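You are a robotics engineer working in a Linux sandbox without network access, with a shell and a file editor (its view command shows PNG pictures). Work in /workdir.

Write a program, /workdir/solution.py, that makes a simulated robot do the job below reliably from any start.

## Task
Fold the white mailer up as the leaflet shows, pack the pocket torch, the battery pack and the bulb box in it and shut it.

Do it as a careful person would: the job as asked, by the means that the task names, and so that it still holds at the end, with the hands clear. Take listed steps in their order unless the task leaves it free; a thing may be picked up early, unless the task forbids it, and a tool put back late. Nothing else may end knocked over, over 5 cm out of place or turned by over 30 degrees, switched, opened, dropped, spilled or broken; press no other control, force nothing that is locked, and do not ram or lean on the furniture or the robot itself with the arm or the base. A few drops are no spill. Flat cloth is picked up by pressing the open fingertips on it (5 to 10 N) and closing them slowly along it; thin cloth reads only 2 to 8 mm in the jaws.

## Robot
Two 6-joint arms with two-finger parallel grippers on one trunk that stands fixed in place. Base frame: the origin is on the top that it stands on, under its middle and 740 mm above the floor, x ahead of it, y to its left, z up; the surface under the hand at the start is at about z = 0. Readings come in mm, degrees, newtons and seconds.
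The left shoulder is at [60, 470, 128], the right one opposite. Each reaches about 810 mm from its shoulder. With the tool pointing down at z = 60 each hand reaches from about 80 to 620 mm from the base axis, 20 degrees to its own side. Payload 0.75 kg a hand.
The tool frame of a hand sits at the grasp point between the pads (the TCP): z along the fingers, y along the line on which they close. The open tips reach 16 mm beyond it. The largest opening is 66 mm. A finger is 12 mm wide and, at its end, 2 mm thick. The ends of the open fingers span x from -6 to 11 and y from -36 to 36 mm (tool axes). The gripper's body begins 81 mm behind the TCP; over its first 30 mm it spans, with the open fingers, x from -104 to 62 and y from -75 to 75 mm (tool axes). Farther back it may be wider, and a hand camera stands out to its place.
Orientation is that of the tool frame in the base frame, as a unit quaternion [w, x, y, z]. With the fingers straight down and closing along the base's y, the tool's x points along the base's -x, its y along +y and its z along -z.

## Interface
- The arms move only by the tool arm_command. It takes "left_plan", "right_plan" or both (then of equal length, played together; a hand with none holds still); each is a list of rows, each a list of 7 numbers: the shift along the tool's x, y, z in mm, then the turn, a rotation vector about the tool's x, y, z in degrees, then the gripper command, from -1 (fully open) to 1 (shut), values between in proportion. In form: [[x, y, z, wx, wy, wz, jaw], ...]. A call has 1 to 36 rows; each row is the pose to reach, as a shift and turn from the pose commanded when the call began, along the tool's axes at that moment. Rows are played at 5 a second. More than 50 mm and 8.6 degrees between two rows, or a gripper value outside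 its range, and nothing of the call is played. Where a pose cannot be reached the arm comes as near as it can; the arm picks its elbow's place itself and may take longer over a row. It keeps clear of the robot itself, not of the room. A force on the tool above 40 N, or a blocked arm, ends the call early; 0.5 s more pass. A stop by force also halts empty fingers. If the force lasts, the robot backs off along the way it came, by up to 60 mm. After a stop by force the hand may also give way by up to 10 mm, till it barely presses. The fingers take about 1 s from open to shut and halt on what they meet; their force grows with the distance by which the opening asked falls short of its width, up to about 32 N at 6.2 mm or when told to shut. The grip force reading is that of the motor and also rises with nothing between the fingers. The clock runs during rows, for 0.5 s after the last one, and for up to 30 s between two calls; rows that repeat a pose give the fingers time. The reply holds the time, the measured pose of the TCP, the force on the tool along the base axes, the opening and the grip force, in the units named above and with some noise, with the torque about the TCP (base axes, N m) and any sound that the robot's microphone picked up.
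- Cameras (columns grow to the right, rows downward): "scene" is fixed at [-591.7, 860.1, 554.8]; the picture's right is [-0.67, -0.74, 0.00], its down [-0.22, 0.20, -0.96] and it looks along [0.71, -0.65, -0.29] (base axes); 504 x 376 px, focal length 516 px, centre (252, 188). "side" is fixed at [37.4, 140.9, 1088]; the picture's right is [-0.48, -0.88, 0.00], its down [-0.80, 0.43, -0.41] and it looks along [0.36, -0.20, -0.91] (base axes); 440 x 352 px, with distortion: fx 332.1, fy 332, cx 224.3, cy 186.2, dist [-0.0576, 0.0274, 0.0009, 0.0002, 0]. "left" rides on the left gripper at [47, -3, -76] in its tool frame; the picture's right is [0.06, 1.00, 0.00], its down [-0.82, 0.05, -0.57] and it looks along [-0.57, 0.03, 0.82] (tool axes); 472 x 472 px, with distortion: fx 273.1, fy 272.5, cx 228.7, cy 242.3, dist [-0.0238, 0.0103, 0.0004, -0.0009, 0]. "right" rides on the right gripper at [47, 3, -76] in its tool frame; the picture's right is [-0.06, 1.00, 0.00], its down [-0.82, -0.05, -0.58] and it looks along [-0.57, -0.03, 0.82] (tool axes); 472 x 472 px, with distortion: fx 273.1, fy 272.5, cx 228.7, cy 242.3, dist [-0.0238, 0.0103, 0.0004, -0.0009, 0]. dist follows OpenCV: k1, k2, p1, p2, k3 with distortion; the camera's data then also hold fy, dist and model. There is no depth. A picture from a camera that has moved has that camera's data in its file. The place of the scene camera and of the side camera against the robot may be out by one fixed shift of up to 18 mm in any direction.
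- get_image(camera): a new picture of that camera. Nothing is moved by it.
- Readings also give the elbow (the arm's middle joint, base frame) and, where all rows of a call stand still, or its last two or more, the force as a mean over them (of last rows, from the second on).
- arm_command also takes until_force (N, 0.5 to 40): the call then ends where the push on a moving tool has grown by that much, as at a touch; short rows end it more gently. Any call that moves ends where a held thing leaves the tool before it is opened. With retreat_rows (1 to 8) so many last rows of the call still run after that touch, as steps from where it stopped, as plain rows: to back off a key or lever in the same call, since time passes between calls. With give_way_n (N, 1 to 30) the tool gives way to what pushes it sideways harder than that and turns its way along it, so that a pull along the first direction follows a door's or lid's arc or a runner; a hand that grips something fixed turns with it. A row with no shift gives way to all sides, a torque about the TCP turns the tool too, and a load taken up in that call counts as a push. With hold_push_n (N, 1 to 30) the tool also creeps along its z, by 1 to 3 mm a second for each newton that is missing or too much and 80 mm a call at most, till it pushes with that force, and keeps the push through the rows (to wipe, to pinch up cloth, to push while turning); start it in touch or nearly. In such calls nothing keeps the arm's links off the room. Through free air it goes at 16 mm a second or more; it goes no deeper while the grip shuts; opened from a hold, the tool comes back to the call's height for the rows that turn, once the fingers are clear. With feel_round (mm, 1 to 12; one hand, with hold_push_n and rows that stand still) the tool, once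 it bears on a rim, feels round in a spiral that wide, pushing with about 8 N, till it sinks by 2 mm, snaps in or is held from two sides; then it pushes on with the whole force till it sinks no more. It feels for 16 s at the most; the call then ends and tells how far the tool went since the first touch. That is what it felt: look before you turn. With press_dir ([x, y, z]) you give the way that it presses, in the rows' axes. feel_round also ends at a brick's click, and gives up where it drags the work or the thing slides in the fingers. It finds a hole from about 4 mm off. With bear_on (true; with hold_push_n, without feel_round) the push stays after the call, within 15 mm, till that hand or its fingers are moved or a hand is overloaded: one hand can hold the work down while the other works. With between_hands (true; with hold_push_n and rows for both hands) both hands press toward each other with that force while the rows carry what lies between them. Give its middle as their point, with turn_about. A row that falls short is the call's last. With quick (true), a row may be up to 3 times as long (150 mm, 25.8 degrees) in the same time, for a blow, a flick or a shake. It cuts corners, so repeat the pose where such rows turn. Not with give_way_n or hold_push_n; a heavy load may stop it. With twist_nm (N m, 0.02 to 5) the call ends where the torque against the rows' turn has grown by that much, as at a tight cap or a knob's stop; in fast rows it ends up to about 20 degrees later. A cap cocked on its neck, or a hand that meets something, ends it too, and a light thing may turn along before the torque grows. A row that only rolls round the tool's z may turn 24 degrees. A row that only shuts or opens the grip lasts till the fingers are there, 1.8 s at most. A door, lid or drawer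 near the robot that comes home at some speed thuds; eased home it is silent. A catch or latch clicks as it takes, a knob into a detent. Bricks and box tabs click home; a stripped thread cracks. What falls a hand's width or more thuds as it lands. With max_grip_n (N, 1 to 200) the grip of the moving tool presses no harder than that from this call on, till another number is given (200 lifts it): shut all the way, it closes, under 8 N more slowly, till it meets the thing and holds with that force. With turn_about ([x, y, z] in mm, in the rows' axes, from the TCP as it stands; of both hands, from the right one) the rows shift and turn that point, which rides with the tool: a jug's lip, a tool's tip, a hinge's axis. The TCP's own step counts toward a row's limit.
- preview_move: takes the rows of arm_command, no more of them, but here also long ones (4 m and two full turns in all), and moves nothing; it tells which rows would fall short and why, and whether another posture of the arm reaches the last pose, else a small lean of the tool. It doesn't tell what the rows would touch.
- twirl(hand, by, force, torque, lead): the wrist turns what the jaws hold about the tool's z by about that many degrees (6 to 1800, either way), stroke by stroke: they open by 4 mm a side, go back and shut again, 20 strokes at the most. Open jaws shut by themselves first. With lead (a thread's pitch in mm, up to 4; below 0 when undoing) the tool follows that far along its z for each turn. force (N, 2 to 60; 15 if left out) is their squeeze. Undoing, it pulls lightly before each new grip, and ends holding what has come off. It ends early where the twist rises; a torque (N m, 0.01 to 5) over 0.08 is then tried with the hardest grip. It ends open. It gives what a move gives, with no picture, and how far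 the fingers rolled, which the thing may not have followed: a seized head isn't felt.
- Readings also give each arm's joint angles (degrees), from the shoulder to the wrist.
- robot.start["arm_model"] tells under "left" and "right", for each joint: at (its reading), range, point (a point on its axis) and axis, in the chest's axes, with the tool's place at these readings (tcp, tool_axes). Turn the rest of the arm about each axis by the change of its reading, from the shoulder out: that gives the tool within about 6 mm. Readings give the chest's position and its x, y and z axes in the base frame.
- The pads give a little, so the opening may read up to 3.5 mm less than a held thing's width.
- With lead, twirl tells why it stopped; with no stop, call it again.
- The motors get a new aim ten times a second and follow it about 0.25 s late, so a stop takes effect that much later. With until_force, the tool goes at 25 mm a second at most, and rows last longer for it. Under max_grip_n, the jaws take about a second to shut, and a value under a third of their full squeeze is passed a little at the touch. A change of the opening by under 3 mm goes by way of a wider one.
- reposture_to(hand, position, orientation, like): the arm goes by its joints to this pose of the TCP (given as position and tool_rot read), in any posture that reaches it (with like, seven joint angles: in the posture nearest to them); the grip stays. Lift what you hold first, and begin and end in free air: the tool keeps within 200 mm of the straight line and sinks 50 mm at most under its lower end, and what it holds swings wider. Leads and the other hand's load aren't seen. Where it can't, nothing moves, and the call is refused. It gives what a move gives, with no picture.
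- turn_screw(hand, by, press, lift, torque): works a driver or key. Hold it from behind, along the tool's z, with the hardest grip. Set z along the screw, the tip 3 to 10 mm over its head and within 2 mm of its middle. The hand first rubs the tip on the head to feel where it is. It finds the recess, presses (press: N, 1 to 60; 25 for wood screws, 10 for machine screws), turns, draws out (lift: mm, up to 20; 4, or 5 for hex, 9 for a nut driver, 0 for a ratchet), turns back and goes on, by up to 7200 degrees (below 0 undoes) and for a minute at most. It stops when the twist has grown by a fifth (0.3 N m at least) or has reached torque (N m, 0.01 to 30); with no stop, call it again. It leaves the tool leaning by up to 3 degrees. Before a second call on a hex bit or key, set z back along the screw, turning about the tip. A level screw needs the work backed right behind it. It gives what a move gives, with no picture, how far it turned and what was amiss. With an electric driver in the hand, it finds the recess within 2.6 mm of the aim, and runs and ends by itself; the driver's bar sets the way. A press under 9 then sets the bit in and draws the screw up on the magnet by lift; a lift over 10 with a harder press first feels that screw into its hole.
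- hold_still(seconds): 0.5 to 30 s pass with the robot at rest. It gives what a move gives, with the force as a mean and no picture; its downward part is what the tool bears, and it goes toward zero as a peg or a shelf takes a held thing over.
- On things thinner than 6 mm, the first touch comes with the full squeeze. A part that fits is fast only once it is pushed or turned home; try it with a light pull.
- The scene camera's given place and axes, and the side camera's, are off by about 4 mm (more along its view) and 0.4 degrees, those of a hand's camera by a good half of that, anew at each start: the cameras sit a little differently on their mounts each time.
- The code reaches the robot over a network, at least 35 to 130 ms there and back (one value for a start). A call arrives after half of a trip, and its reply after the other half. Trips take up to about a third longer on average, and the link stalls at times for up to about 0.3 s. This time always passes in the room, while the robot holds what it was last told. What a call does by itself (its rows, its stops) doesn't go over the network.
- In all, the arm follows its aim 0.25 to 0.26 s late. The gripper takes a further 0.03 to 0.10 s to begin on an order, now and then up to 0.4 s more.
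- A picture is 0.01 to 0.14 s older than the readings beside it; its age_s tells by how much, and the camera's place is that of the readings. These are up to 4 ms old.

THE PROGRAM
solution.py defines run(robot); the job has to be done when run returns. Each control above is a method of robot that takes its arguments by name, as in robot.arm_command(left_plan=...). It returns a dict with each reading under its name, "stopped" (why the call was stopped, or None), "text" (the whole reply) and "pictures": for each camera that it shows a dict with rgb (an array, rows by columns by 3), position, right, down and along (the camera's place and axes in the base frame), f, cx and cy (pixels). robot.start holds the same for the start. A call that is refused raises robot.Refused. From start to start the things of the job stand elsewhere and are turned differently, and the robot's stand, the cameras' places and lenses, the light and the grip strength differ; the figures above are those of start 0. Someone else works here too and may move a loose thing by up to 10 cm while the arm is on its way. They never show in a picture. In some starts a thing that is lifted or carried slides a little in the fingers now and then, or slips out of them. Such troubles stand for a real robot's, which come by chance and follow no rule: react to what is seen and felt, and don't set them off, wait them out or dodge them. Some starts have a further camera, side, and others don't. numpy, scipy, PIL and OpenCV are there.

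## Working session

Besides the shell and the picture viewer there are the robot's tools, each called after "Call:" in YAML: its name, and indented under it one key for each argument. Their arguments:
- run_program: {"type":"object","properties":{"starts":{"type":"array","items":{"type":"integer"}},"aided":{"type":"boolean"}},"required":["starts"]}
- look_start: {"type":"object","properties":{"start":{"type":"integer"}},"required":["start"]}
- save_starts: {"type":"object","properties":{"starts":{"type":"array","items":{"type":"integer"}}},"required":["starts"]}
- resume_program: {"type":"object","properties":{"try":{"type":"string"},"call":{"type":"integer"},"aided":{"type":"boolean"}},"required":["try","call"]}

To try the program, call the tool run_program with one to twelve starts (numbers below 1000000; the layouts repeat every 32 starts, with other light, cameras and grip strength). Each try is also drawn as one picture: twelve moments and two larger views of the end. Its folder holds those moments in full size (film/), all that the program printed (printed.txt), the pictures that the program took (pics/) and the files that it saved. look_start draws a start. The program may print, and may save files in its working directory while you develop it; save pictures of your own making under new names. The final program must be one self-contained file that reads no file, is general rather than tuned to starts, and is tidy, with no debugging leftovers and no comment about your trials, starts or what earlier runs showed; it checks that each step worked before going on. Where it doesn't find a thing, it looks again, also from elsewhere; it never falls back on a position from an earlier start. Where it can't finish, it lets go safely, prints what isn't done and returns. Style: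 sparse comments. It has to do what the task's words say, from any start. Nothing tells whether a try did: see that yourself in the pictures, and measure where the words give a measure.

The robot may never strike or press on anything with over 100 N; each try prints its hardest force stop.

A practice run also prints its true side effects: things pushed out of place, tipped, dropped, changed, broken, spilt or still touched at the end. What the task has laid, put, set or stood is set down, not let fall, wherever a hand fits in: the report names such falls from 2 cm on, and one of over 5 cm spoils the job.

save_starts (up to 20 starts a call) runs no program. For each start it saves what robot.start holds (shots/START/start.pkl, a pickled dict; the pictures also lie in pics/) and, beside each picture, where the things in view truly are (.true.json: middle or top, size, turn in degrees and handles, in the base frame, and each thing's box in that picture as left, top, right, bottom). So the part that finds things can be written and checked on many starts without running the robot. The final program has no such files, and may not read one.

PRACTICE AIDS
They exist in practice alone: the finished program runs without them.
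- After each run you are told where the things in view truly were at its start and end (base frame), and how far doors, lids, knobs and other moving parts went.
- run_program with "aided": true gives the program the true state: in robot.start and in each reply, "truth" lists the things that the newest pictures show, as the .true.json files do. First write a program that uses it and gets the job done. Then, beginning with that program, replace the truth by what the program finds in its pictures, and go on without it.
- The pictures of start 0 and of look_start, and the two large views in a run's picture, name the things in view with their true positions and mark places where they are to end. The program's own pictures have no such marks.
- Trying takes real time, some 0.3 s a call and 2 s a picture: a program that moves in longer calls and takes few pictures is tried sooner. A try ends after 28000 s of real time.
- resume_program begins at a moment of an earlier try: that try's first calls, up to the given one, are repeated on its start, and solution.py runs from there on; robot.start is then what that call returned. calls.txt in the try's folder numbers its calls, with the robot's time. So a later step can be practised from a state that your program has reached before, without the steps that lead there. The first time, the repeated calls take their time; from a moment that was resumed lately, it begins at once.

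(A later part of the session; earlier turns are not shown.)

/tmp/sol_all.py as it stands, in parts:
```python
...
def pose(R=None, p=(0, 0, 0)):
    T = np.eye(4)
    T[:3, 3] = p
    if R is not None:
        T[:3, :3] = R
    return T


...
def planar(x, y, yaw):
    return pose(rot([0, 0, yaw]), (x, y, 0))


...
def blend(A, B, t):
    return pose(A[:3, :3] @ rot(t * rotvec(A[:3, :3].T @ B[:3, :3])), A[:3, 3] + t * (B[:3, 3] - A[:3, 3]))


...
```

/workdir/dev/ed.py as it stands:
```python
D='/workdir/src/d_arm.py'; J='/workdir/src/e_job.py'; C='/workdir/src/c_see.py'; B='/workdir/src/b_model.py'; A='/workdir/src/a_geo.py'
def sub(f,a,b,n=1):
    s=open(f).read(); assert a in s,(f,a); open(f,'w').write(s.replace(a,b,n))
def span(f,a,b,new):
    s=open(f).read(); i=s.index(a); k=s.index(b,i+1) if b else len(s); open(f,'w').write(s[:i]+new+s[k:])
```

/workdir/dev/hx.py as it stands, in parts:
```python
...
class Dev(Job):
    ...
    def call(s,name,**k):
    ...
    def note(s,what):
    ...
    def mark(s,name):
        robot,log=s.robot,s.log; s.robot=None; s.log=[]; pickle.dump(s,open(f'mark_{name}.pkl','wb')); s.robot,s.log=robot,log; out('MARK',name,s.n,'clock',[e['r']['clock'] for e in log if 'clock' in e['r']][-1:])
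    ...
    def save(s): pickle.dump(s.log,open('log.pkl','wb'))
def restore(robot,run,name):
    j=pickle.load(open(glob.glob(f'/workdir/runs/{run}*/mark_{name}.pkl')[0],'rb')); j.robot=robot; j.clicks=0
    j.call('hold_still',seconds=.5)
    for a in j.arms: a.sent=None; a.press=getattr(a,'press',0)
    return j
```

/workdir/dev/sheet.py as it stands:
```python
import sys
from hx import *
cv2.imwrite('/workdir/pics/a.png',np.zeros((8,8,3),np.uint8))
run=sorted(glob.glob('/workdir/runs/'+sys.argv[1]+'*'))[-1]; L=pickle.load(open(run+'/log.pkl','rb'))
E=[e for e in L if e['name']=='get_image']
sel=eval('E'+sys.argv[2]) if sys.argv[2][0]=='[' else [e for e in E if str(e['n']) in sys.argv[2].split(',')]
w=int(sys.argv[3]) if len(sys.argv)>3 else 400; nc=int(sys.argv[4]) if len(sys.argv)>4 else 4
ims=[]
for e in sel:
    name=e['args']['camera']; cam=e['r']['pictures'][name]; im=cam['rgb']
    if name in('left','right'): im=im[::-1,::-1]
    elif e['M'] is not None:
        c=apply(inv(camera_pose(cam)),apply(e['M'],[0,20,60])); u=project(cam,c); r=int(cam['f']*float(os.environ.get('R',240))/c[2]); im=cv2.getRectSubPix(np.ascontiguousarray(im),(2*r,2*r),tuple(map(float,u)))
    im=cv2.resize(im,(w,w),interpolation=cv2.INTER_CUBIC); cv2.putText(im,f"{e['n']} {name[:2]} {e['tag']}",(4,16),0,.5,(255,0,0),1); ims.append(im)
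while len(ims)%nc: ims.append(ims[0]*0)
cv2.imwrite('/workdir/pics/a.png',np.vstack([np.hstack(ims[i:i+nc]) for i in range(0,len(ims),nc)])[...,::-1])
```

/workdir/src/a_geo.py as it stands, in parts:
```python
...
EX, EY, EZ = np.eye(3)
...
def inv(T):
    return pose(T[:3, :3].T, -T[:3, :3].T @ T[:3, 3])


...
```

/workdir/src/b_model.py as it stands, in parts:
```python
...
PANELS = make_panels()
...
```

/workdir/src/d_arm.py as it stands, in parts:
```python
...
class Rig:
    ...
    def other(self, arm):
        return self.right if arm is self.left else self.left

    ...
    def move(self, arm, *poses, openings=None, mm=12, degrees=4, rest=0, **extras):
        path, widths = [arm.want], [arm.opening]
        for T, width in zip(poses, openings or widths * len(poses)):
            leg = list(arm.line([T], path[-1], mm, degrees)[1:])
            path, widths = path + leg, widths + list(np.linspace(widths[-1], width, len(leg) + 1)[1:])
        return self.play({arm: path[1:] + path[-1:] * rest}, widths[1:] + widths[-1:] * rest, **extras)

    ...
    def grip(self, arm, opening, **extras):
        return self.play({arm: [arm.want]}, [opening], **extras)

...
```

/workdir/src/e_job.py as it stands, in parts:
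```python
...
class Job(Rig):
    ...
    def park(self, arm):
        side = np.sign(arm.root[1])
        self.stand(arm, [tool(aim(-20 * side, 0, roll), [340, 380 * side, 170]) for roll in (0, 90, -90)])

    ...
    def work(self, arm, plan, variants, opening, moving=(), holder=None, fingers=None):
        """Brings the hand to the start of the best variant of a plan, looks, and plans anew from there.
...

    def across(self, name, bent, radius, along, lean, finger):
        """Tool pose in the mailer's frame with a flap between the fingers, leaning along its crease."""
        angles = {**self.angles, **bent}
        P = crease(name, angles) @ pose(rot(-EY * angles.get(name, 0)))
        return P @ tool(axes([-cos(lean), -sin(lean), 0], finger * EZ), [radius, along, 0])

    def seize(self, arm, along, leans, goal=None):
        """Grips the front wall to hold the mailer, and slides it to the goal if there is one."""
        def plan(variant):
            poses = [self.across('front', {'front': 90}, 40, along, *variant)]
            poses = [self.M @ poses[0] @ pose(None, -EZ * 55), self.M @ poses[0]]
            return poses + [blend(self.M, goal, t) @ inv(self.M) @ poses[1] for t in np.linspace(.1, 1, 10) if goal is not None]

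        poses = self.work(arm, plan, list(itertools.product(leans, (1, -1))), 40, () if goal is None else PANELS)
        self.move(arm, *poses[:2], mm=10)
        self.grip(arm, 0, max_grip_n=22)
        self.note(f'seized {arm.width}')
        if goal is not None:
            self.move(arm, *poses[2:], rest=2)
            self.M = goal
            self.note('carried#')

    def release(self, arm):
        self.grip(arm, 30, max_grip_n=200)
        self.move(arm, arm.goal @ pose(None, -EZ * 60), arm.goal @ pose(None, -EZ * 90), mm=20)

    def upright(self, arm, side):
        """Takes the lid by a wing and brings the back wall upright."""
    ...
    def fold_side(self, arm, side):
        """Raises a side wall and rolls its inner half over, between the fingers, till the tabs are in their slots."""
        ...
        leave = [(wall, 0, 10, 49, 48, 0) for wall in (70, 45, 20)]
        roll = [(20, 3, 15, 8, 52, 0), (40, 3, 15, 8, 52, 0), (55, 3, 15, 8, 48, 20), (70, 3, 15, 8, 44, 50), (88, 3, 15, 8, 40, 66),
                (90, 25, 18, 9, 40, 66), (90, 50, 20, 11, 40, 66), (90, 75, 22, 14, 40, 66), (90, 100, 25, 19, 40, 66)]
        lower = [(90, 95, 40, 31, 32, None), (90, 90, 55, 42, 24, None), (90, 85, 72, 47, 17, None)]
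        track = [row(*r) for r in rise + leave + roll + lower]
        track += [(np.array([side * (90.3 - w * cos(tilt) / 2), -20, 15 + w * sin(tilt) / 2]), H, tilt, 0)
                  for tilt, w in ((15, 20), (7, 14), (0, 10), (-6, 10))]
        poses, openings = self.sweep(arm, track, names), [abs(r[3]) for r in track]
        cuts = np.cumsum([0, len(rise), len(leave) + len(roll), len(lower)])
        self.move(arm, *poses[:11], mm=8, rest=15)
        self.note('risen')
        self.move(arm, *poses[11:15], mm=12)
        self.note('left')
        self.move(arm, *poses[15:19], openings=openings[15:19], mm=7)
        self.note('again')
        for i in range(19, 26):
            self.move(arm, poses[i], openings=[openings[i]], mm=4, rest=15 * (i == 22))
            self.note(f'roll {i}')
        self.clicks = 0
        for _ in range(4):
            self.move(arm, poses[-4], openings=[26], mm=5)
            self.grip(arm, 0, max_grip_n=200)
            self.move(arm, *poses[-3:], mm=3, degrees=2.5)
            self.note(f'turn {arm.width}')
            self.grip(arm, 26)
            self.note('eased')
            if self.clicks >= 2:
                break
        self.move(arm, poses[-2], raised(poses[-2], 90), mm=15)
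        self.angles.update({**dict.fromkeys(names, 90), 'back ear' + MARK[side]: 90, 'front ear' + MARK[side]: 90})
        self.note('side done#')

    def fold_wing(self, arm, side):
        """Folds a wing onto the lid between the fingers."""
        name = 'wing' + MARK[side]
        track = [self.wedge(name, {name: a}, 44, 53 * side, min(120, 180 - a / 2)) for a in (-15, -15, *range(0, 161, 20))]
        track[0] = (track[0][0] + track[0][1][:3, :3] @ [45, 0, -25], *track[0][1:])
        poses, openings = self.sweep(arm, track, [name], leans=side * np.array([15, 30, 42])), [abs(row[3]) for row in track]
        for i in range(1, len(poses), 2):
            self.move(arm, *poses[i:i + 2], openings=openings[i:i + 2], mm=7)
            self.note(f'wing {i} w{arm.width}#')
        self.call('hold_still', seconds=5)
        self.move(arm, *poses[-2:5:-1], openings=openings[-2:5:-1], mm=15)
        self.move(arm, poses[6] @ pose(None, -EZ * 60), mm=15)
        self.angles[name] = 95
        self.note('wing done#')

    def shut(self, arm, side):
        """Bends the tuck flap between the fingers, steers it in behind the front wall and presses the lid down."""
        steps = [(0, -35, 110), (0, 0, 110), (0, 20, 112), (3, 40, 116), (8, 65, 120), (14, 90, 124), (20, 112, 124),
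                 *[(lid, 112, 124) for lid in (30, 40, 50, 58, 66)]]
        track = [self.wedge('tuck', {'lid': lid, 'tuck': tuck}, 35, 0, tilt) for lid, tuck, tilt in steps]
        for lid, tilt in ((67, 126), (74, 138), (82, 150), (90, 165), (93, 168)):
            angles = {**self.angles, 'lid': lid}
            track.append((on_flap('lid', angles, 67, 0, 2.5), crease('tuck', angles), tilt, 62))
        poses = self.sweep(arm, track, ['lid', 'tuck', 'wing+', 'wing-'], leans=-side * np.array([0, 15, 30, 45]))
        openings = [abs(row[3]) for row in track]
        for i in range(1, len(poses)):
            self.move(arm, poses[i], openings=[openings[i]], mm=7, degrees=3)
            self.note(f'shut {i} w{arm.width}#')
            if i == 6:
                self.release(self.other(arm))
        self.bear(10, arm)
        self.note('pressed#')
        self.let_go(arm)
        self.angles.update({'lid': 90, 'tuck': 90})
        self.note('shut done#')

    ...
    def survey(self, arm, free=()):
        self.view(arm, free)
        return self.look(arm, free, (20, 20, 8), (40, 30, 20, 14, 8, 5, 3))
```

Call:
resume_program:
  try: "038_start2"
  call: 366
  aided: true

```text
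start 2: the program crashed; ended at 711 s after 73 calls; force stops 0; side effects: mailer front is still touched; picture: runs/039_start2/film.png
truly, at the start (base frame, mm): white mailer middle [247.0, -228.0, 2.0], turned -22.0 degrees; pocket torch middle [390.0, 185.0, 9.0], turned -54.0 degrees; white mailer inside top [249.0, -225.0, 3.0], turned -22.0 degrees; battery pack middle [231.0, -447.0, 8.0], turned 1.0 degrees; bulb box middle [353.0, -453.0, 8.0], turned 112.0 degrees; white mailer tuck flap middle [340.0, -2.0, 2.0], turned to -0.0 degrees (shut 90.0, open 0.0); white mailer lid middle [311.0, -74.0, 2.0], turned to -0.0 degrees (shut 90.0, open 0.0); white mailer left lid wing middle [218.0, -36.0, 2.0], turned to 0.0 degrees (shut 90.0, open 0.0); white mailer back wall middle [279.0, -150.0, 2.0], turned to -0.0 degrees (shut 90.0, open 0.0); white mailer left back ear middle [179.0, -111.0, 2.0], turned to 0.0 degrees (shut 90.0, open 0.0); white mailer right lid wing middle [403.0, -112.0, 2.0], turned to 0.0 degrees (shut 90.0, open 0.0); white mailer right front ear middle [316.0, -346.0, 2.0], turned to -0.0 degrees (shut 90.0, open 0.0); white mailer right back ear middle [379.0, -193.0, 2.0], turned to 0.0 degrees (shut 90.0, open 0.0); white mailer right inner wall middle [422.0, -300.0, 2.0], turned to 0.0 degrees (shut 90.0, open 0.0); white mailer right wall top middle [391.0, -287.0, 2.0], turned to 0.0 degrees (shut 90.0, open 0.0); white mailer right outer wall middle [358.0, -274.0, 2.0], turned to -0.0 degrees (shut 90.0, open 0.0)
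truly, at the end (base frame, mm): white mailer middle [271.0, -5.0, 2.0], turned 58.0 degrees; pocket torch middle [412.0, 187.0, 9.0], turned -33.0 degrees; white mailer inside top [268.0, -3.0, 3.0], turned 58.0 degrees; battery pack middle [231.0, -447.0, 8.0], turned 1.0 degrees; bulb box middle [353.0, -453.0, 8.0], turned 112.0 degrees; white mailer right front ear middle [342.0, 53.0, 31.0], turned to 84.1 degrees (shut 90.0, open 0.0); white mailer front wall middle [315.0, -33.0, 33.0], turned to 91.2 degrees (shut 90.0, open 0.0); white mailer right outer wall middle [335.0, 96.0, 2.0], turned to 0.3 degrees (shut 90.0, open 0.0); white mailer right back ear middle [294.0, 94.0, 33.0], turned to 63.7 degrees (shut 90.0, open 0.0); white mailer right wall top middle [354.0, 126.0, 2.0], turned to -0.1 degrees (shut 90.0, open 0.0); white mailer right inner wall middle [373.0, 155.0, 2.0], turned to 0.1 degrees (shut 90.0, open 0.0); white mailer right lid wing middle [274.0, 112.0, 115.0], turned to -1.3 degrees (shut 90.0, open 0.0); white mailer back wall middle [225.0, 24.0, 33.0], turned to 86.1 degrees (shut 90.0, open 0.0); white mailer lid middle [221.0, 27.0, 115.0], turned to 1.1 degrees (shut 90.0, open 0.0); white mailer left front ear middle [250.0, -92.0, 31.0], turned to 89.2 degrees (shut 90.0, open 0.0); white mailer left inner wall middle [214.0, -94.0, 69.0], turned to 45.8 degrees (shut 90.0, open 0.0)
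truly, parts that move: white mailer tuck flap turns from 90 (shut) to 0 (open) degrees: -0 at the start, -0 to 20 on the way, 15.2 at the end; white mailer lid turns from 90 (shut) to 0 (open) degrees: -0 at the start, -4.7 to 8.1 on the way, 1.1 at the end; white mailer left lid wing turns from 90 (shut) to 0 (open) degrees: 0 at the start, -1 to 30.7 on the way, 10.8 at the end; white mailer back wall turns from 90 (shut) to 0 (open) degrees: -0 at the start, -0 to 92.6 on the way, 86.1 at the end; white mailer left back ear turns from 90 (shut) to 0 (open) degrees: 0 at the start, 0 to 138.9 on the way, 85.9 at the end; white mailer right lid wing turns from 90 (shut) to 0 (open) degrees: 0 at the start, -4.9 to 0.1 on the way, -1.3 at the end; white mailer right front ear turns from 90 (shut) to 0 (open) degrees: -0 at the start, -0 to 133.3 on the way, 84.1 at the end; white mailer right back ear turns from 90 (shut) to 0 (open) degrees: 0 at the start, 0 to 106.7 on the way, 63.7 at the end
Traceback (most recent call last):
  File "/workdir/dev/x2.py", line 7, in run
    j.shut(R,-1); j.park(L); j.park(R); j.survey(R)
    ~~~~~~^^^^^^
  File "/tmp/sol_all.py", line 1031, in shut
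    poses = self.sweep(arm, track, ['lid', 'tuck', 'wing+', 'wing-'], leans=-side * np.array([0, 15, 30, 45]))
  File "/tmp/sol_all.py", line 858, in sweep
    return self.work(arm, plan, list(itertools.product(turns, rolls, leans)), abs(track[0][3]), moving, holder)
           ~~~~~~~~~^^^^^^^^^^^^^^^^^^^^^^^^^^^^^^^^^^^^^^^^^^^^^^^^^^^^^^^^^^^^^^^^^^^^^^^^^^^^^^^^^^^^^^^^^^^
  File "/tmp/sol_all.py", line 808, in work
    k, path = self.choose(arm, [plan(v) for v in variants], around, fingers)
              ~~~~~~~~~~~^^^^^^^^^^^^^^^^^^^^^^^^^^^^^^^^^^^^^^^^^^^^^^^^^^^
  File "/workdir/dev/hx.py", line 45, in choose
    try: return super().choose(arm,options,around,fingers,limit,costs)
                ~~~~~~~~~~~~~~^^^^^^^^^^^^^^^^^^^^^^^^^^^^^^^^^^^^^^^^
  File "/tmp/sol_all.py", line 552, in choose
    raise Trouble(f'the {arm.name} hand has no way to work at {np.round(options[0][-1][:3, 3])}')
sol.Trouble: the right hand has no way to work at [369.  -4.  71.]
```

```bash
cd /workdir; cat runs/039*/dbg.txt | cut -c1-150;  R=170 python3 dev/sheet.py 039 '[-21:]' 215 7
```

```text
369 look 69 0.31 lid~1 tuck~20: fe+=84 i-=46 lid=-1 r-=58 tuck=15 M(-86,56,-6)
369 work (-30, -1) cost 2: M(-86,56,-6)
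374 look 0 0.00 : back=85 be+=64 o+=0 r+=-0 M(-86,56,-6)
376 seized 0.1: i+=0 M(-86,56,-6) r(-24,-53,42) e(1,0,0) F(-5,4,0)
378 look 6 0.03 lid~1: be-=86 M(-86,56,-6)
378 work (0, 90, np.int64(15)) cost 6: M(-86,56,-6)
384 look 0 0.00 : M(-86,56,-6)
386 wing 1 w0.0: M(-86,56,-6) l(122,55,116) e(1,0,-1) F(4,3,1)
388 wing 3 w32.9: M(-86,56,-6) l(105,41,115) e(1,0,-2) F(4,3,1)
390 wing 5 w52.4: M(-86,56,-6) l(75,31,116) e(1,0,-1) F(5,1,2)
392 wing 7 w48.6: M(-86,56,-6) l(46,33,116) e(0,-1,-2) F(4,1,1)
394 wing 9 w20.1: M(-86,56,-6) l(36,43,116) e(1,-1,-2) F(3,4,1)
398 wing done: M(-86,56,-6) l(123,60,134) e(-1,0,0) F(-5,-2,-3)
405 look 6 0.02 lid~-3 wing+~93: M(-86,56,-6)
405 work (15, -1) cost 39: M(-86,56,-6)
411 look 0 0.00 : o-=48 M(-86,56,-6)
413 seized 0.2: M(-86,56,-6) l(25,-52,44) e(0,0,2) F(1,0,1)
416 look 13 0.07 lid~1: M(-86,56,-6)
416 work (0, -90, np.int64(-15)) cost 17: M(-86,56,-6)
421 look 0 0.00 : o-=41 M(-95,55,-7)
423 wing 1 w0.1: M(-56,32,-8) r(-119,56,117) e(2,2,-1) F(-3,3,2)
425 wing 3 w33.0: M(-39,28,-12) r(-105,40,117) e(0,0,0) F(-3,3,2)
427 wing 5 w52.2: front=93 lid=4 w-=4 M(-15,36,-24) r(-71,37,116) e(3,5,-1) F(-5,4,2)
429 wing 7 w48.9: lid=8 w-=31 M(0,39,-32) r(-42,39,115) e(3,6,-2) F(-7,3,4)
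431 wing 9 w20.7: lid=1 w-=11 M(-4,47,-32) r(-35,45,117) e(0,1,0) F(-2,4,2)
435 wing done: o-=44 M(-5,48,-32) r(-123,62,135) e(2,1,1) F(5,-2,-2)
439 look 3 0.01 lid~1 wing-~95 tuck~20: M(-5,49,-32)
MARK wings 439 clock [710.4]
```

View /workdir/pics/a.png

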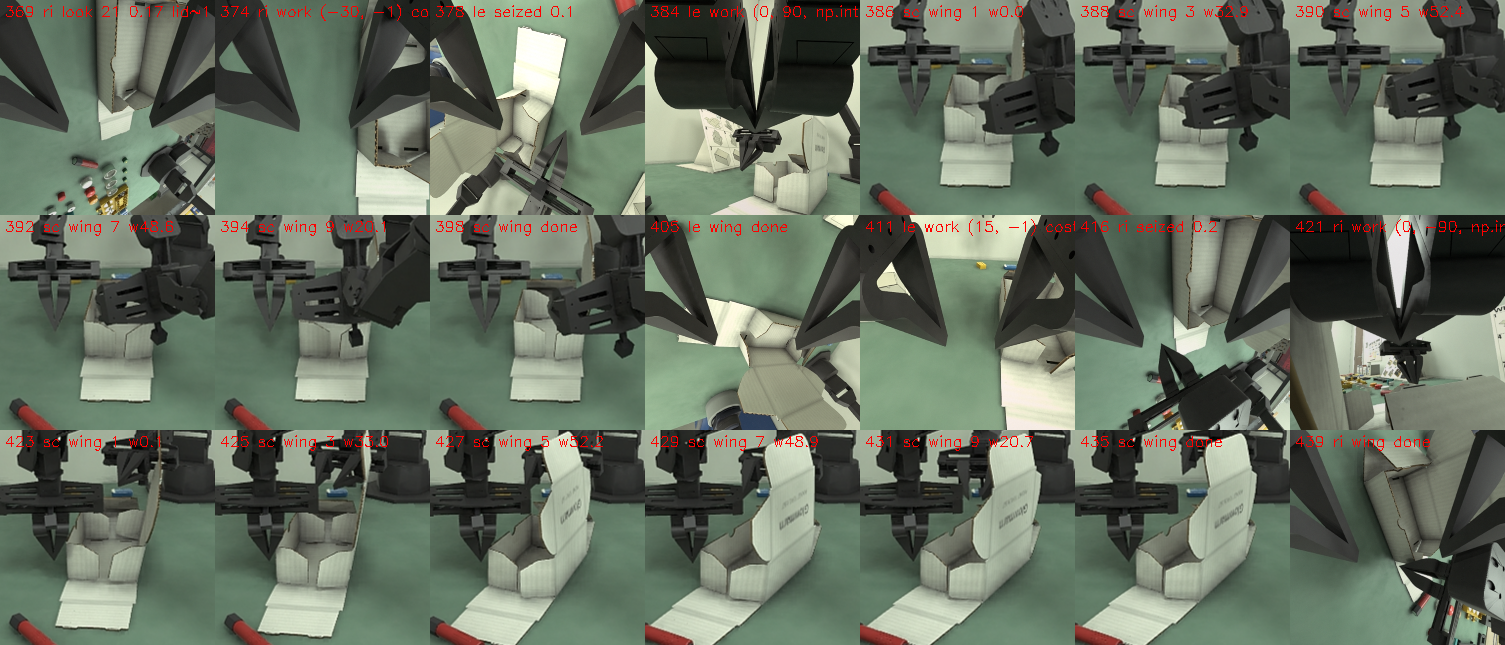

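```bash
cd /workdir/dev; python3 - <<'E'
from ed import *
span(J,"    def seize(self","        self.move(arm, *poses[:2], mm=10)",'''    def seize(self, arm, wall, along, leans, goal=None):
        """Grips a wall to hold the mailer, and slides it to the goal if there is one."""
        def plan(variant):
            T = self.M @ self.across(wall, {wall: 90 if wall == 'front' else 94.5}, 43, along, 0, variant[1])
            T = self.M @ self.across(wall, {wall: 90}, 43, along, *variant, 0 if wall == 'front' else 3.3)
            return [T @ pose(None, -EZ * 55), T] + [blend(self.M, goal, t) @ inv(self.M) @ T for t in np.linspace(.1, 1, 10) if goal is not None]

        poses = self.work(arm, plan, list(itertools.product(leans, (1, -1))), 30, () if goal is None else PANELS)
''')
sub(J,"""            T = self.M @ self.across(wall, {wall: 90 if wall == 'front' else 94.5}, 43, along, 0, variant[1])\n""","")
sub(J,"def across(self, name, bent, radius, along, lean, finger):","def across(self, name, bent, radius, along, lean, finger, inward=0):")
sub(J,"finger * EZ), [radius, along, 0])","finger * EZ), [radius, along, inward])")
sub(J,"        self.grip(arm, 30, max_grip_n=200)","        self.grip(arm, 26, max_grip_n=200)")
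sub(J,"""            if i == 6:
                self.release(self.other(arm))
""","")
span(J,"        for i in range(1, len(poses), 2):","        self.call('hold_still', seconds=5)","        self.move(arm, *poses[1:], openings=openings[1:], mm=7)\n        self.note('wing over')\n")
sub(J,"(-15, -15, *range(0, 161, 20))]","(-15, -15, *range(0, 161, 20), 168)]")
sub(J,"self.angles[name] = 95","self.angles[name] = 90")
span(J,"        cuts = np.cumsum","        self.clicks = 0",'''        self.move(arm, *poses[:11], mm=8, rest=12)
        self.move(arm, *poses[11:15], mm=12)
        self.move(arm, *poses[15:19], openings=openings[15:19], mm=7)
        self.move(arm, *poses[19:23], openings=openings[19:23], mm=4, rest=15)
        self.note('rim')
        self.move(arm, *poses[23:26], openings=openings[23:26], mm=5)
        self.note('rolled')
''')
sub(J,"            self.note('eased')\n","")
E
cat > x2.py <<'E'
from hx import *
def run(robot):
    j=restore(robot,'034','ears'); L,R=j.arms
    try:
        j.upright(R,-1); j.survey(R,{'back':5}); j.fold_side(R,-1)
        if j.clicks<2 and j.ta: return
        j.release(L); j.park(L); j.survey(R); j.seize(R,'outer-',15,(15,30)); j.survey(L)
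        j.fold_side(L,1)
        if j.clicks<2 and j.ta: return
        j.park(L); j.release(R); j.angles.update(back=89,front=89); j.survey(R)
        j.seize(R,'outer-',18,(15,30),planar(310,0,90)); j.survey(L,{'lid':10,'tuck':10})
        j.fold_wing(L,1); j.park(L); j.release(R); j.park(R)
        j.survey(L,{'lid':10,'wing+':10}); j.seize(L,'outer+',-18,(-15,-30)); j.survey(R,{'lid':10}); j.fold_wing(R,-1); j.release(L); j.park(L)
        j.survey(R,{'lid':10,'wing-':10,'tuck':10}); j.mark('wings')
        j.shut(R,-1); j.park(L); j.park(R); j.survey(R,{'lid':10}); j.call('hold_still',seconds=10); j.note('end#')
    finally: j.save()
E
WHY=22 TOP=1 python3 fk.py x2 2 'shut,wing,ear,turn,push,eas,pin,roll,rim,upr' | cut -c1-170
```

```text
216 work (np.int64(75), 1) cost 2:
      0 fast 5 room 46 q5 45 clear 4 at 18/31 sph2 4 vs (-84,-30,60) q(37,3,125,2,50,34)
226 work 1 cost 27:
233 prised 66.2: r(-183,-15,19) e(0,0,0) F(-2,3,0)
235 work (0, 90, 0) cost 18:
263 side done: r(-85,-20,105) e(0,0,0) F(-2,3,0)
time 89 cpu 1
```

```bash
cd /workdir; ls; ls dev src runs | head -120; wc -l src/*.py; cat src/a_geo.py src/b_model.py
```

```text
dev
mk.sh
pics
runs
shots
solution.py
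src
start0
tbl.py
tbl2.py
tbl3.py
dev:
bot0.py
build.py
cal.pkl
core.py
dbg.py
ed.py
exp1.py
exp2.py
exp3.py
exp4.py
exp5.py
exp_cal.py
exp_trk.py
fake.py
fk.py
geo.py
hx.py
lg.py
model.py
ov.py
sheet.py
sol.py
t1.py
t2.py
t3.py
t4.py
t5.py
t6.py
t7.py
t8.py
t9.py
ta.py
tmpl.npy
tmpl.py
x1.py
x2.py
x3.py

runs:
004_start0
005_start22
005_start23
005_start7
006_start22
006_start7
007_start22
007_start7
008_start22
009_start22
010_start22
011_start22
012_start22
013_start22
014_start22
015_start22
016_start22
017_start2
018_start2
019_start2
020_start2
021_start2
022_start2
023_start2
024_start2
025_start2
026_start2
027_start2
028_start2
029_start2
030_start2
031_start2
032_start2
033_start2
034_start2
035_start2
036_start2
037_start2
038_start2
039_start2

src:
a_geo.py
b_model.py
c_see.py
d_arm.py
e_job.py
  137 src/a_geo.py
  110 src/b_model.py
  137 src/c_see.py
  307 src/d_arm.py
  405 src/e_job.py
 1096 total
"""Folds the white mailer, packs the torch, the battery pack and the bulb box, and shuts it."""
import itertools
import re

import cv2
import numpy as np
from scipy.ndimage import gaussian_filter, map_coordinates
from scipy.optimize import least_squares
from scipy.spatial.distance import cdist
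from scipy.spatial.transform import Rotation

rad, deg, norm = np.radians, np.degrees, np.linalg.norm
EX, EY, EZ = np.eye(3)


class Trouble(Exception):
    pass


# ---------------------------------------------------------------- geometry

def sin(a):
    return np.sin(rad(a))


def cos(a):
    return np.cos(rad(a))


def wrap(a):
    return (a + 180) % 360 - 180


def unit(v):
    return np.asarray(v, float) / norm(v)


def rot(v):
    return cv2.Rodrigues(rad(np.asarray(v, float)))[0]


def rotvec(R):
    return deg(Rotation.from_matrix(R).as_rotvec())


def pose(R=None, p=(0, 0, 0)):
    T = np.eye(4)
    T[:3, 3] = p
    if R is not None:
        T[:3, :3] = R
    return T


def inv(T):
    return pose(T[:3, :3].T, -T[:3, :3].T @ T[:3, 3])


def apply(T, P):
    return np.asarray(P, float) @ T[:3, :3].T + T[:3, 3]


def about(point, turn):
    R = rot(turn)
    return pose(R, point - R @ point)


def planar(x, y, yaw):
    return pose(rot([0, 0, yaw]), (x, y, 0))


def yaw_of(T):
    return deg(np.arctan2(T[1, 0], T[0, 0]))


def raised(T, dz):
    return pose(None, (0, 0, dz)) @ T


def blend(A, B, t):
    return pose(A[:3, :3] @ rot(t * rotvec(A[:3, :3].T @ B[:3, :3])), A[:3, 3] + t * (B[:3, 3] - A[:3, 3]))


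def delta(A, B):
    return np.r_[B[:3, 3] - A[:3, 3], rotvec(B[:3, :3] @ A[:3, :3].T)]


def nudge(T, d):
    return pose(rot(d[3:]) @ T[:3, :3], T[:3, 3] + d[:3])


def gap(A, B):
    d = delta(A, B)
    return norm(d[:3]), norm(d[3:])


def axes(z, y):
    z = unit(z)
    y = unit(y - z * np.dot(y, z))
    return np.stack([np.cross(y, z), y, z], 1)


def aim(azimuth, tilt, roll=0):
    """Tool pointing down, tilted toward the azimuth, closing across it at roll 0."""
    return rot([0, 0, azimuth]) @ rot([0, 180 - tilt, 0]) @ rot([0, 0, roll])


def tool(R, point, opening=0, finger=0, reach=16):
    """Tool pose that puts a fingertip (finger = +1 or -1), or the middle between them, at the point."""
    return pose(R, point - R @ [4, finger * opening / 2, reach])


def read_pose(reply, hand):
    w, x, y, z = reply[hand + '_tool_rot']
    return pose(Rotation.from_quat([x, y, z, w]).as_matrix(), reply[hand + '_position'])


def camera_pose(cam):
    U, _, V = np.linalg.svd(np.stack([cam['right'], cam['down'], cam['along']], 1))
    return pose(U @ V, cam['position'])


def project(cam, P):
    z = np.maximum(P[..., 2], 1e-3)
    x, y = P[..., 0] / z, P[..., 1] / z
    k = cam.get('dist', np.zeros(5))
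    r2 = np.minimum(x * x + y * y, 3)
    g = 1 + k[0] * r2 + k[1] * r2 ** 2 + k[4] * r2 ** 3
    u = x * g + 2 * k[2] * x * y + k[3] * (r2 + 2 * x * x)
    v = y * g + k[2] * (r2 + 2 * y * y) + 2 * k[3] * x * y
    return np.stack([cam['f'] * u + cam['cx'], cam.get('fy', cam['f']) * v + cam['cy']], -1)


def sample(image, uv, order=1, outside=None):
    mode = dict(mode='nearest') if outside is None else dict(mode='constant', cval=outside)
    return map_coordinates(image, [uv[..., 1], uv[..., 0]], order=order, **mode)


# ---------------------------------------------------------------- the mailer
# Its frame: origin under the middle of the floor, y toward the lid; '+' and '-' are the ends along x.

CARD = 3.0


def mirrored(points):
    return [(-x, y) for x, y in points[::-1]]


def arc(x, y, r, a0, a1, n):
    return [(x + r * cos(a), y + r * sin(a)) for a in np.linspace(a0, a1, n)]


def make_panels():
    """name: (parent, a point of the crease, the way out across it, outline)"""
    corner = [(72, 217.2), *arc(50, 252, 22, 0, 90, 5)]
    panels = {
        'floor': (None, (0, 0), (1, 0), [(-88.3, -52.5), (88.3, -52.5), (88.3, 52.5), (-88.3, 52.5)]),
        'front': ('floor', (0, -52.5), (0, -1),
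                  [(-85, -115), *arc(0, -115, 11, 180, 0, 7), (85, -115), (85, -52.5), (-85, -52.5)]),
        'back': ('floor', (0, 52.5), (0, 1), [(-85, 52.5), (85, 52.5), (85, 115.5), (-85, 115.5)]),
        'lid': ('back', (0, 115.5), (0, 1), [(-77, 115.5), (77, 115.5), (77, 217.2), (-77, 217.2)]),
        'tuck': ('lid', (0, 217.2), (0, 1), corner + mirrored(corner))}
    ear = [(85, 56.3), (130, 56.3), (133, 59.5), (133, 97.3), (109, 111), (85, 113.2)]
    wing = [(77, 118.4), (86, 119.5), (97, 124.4), (109, 133.8), (120, 145.8), (130.8, 161), (130.8, 191), (77, 210.5)]
    ends = {
        'back ear': ('back', (85, 52.5), ear),
        'front ear': ('front', (85, -52.5), [(x, -y) for x, y in ear[::-1]]),
        'wing': ('lid', (77, 115.5), wing),
        'outer': ('floor', (88.3, 0), [(88.3, -53.2), (151.2, -53.2), (151.2, 53.2), (88.3, 53.2)]),
        'rim': ('outer', (151.2, 0), [(151.2, -49), (158.3, -49), (158.3, 49), (151.2, 49)]),
        'inner': ('rim', (158.3, 0), [(158.3, -49), (219, -46.3), (219, 46.3), (158.3, 49)])}
    for s, mark in ((1, '+'), (-1, '-')):
        for name, (parent, (x, y), outline) in ends.items():
            parent += mark if parent in ends else ''
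            panels[name + mark] = (parent, (s * x, y), (s, 0), outline if s > 0 else mirrored(outline))
    return {name: (parent, pose(axes(EZ, np.cross(EZ, [*way, 0])), (*point, CARD / 2)), np.array(outline, float))
            for name, (parent, point, way, outline) in panels.items()}


PANELS = make_panels()
SLOTS = [np.array([(-2.3, -11.5), (-2.3, 11.5), (2.3, 11.5), (2.3, -11.5)]) + (x, y)
         for x in (-81.7, 81.7) for y in (-27.6, 27.6)]
MARK = {1: '+', -1: '-'}


def panel_poses(angles):
    poses = {}
    for name, (parent, H, _) in PANELS.items():
        poses[name] = poses[parent] @ about(H[:3, 3], -angles.get(name, 0) * H[:3, 1]) if parent else np.eye(4)
    return poses


def crease(name, angles):
    """Frame on a crease: x runs on from the parent panel, y along the crease, z out of the parent's inner face."""
    parent, H, _ = PANELS[name]
    return panel_poses(angles)[parent] @ H


def inside(outline, xy):
    a, b = outline, np.roll(outline, -1, 0)
    x, y = xy[:, :1], xy[:, 1:2]
    with np.errstate(all='ignore'):
        cross = a[:, 0] + (y - a[:, 1]) * (b[:, 0] - a[:, 0]) / (b[:, 1] - a[:, 1])
        return (((a[:, 1] > y) != (b[:, 1] > y)) & (x < cross)).sum(1) % 2 == 1


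def panel_edges():
    """Points along the panels' edges: panel number, place, outward normal and whether the edge is cut."""
    rows = []
    for k, (name, (_, _, outline)) in enumerate(PANELS.items()):
        for ring in [outline] + (SLOTS if name == 'floor' else []):
            for a, b in zip(ring, np.roll(ring, -1, 0)):
                t, n = unit(b - a), max(1, int(norm(b - a) / 4))
                rows += [(k, *(a + (b - a) * (i + .5) / n), CARD / 2, t[1], -t[0], 0) for i in range(n)]
    rows = np.array(rows)
    probe = rows[:, 1:3] + rows[:, 4:6] / 2
    cut = ~np.any([inside(p[2], probe) for p in PANELS.values()], 0) | np.any([inside(s, probe) for s in SLOTS], 0)
    keep = cut | (np.arange(len(cut)) % 2 == 0)
    return rows[keep, 0].astype(int), rows[keep, 1:4], rows[keep, 4:], cut[keep]


def surface_grid():
    grid = np.mgrid[-216:217:12, -112:275:12].reshape(2, -1).T.astype(float)
    rows = np.array([(k, x, y, CARD / 2) for k, p in enumerate(PANELS.values()) for x, y in grid[inside(p[2], grid)]])
    return np.r_[rows[:, 0].astype(int), EDGE_PANEL[::2]], np.r_[rows[:, 1:], EDGE_AT[::2]]


EDGE_PANEL, EDGE_AT, EDGE_OUT, EDGE_CUT = panel_edges()
GRID_PANEL, GRID_AT = surface_grid()


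def folded(angles, panel, points, w=1):
    T = np.array(list(panel_poses(angles).values()))[panel]
    return np.einsum('nij,nj->ni', T[:, :3, :3], points) + w * T[:, :3, 3]


def hidden(angles, eye, points, panel):
    """Which points lie behind another panel as seen from the eye."""
    out = np.zeros(len(points), bool)
    for k, (name, T) in enumerate(panel_poses(angles).items()):
        e, p = apply(inv(T), eye) - EZ * CARD / 2, apply(inv(T), points) - EZ * CARD / 2
        with np.errstate(all='ignore'):
            t = e[2] / (e[2] - p[:, 2])
        near = (panel != k) & (t > 0) & ((1 - t) * norm(p - e, axis=1) > .5)
        out[near] |= inside(PANELS[name][2], (e + (p[near] - e) * t[near, None])[:, :2])
    return out
```

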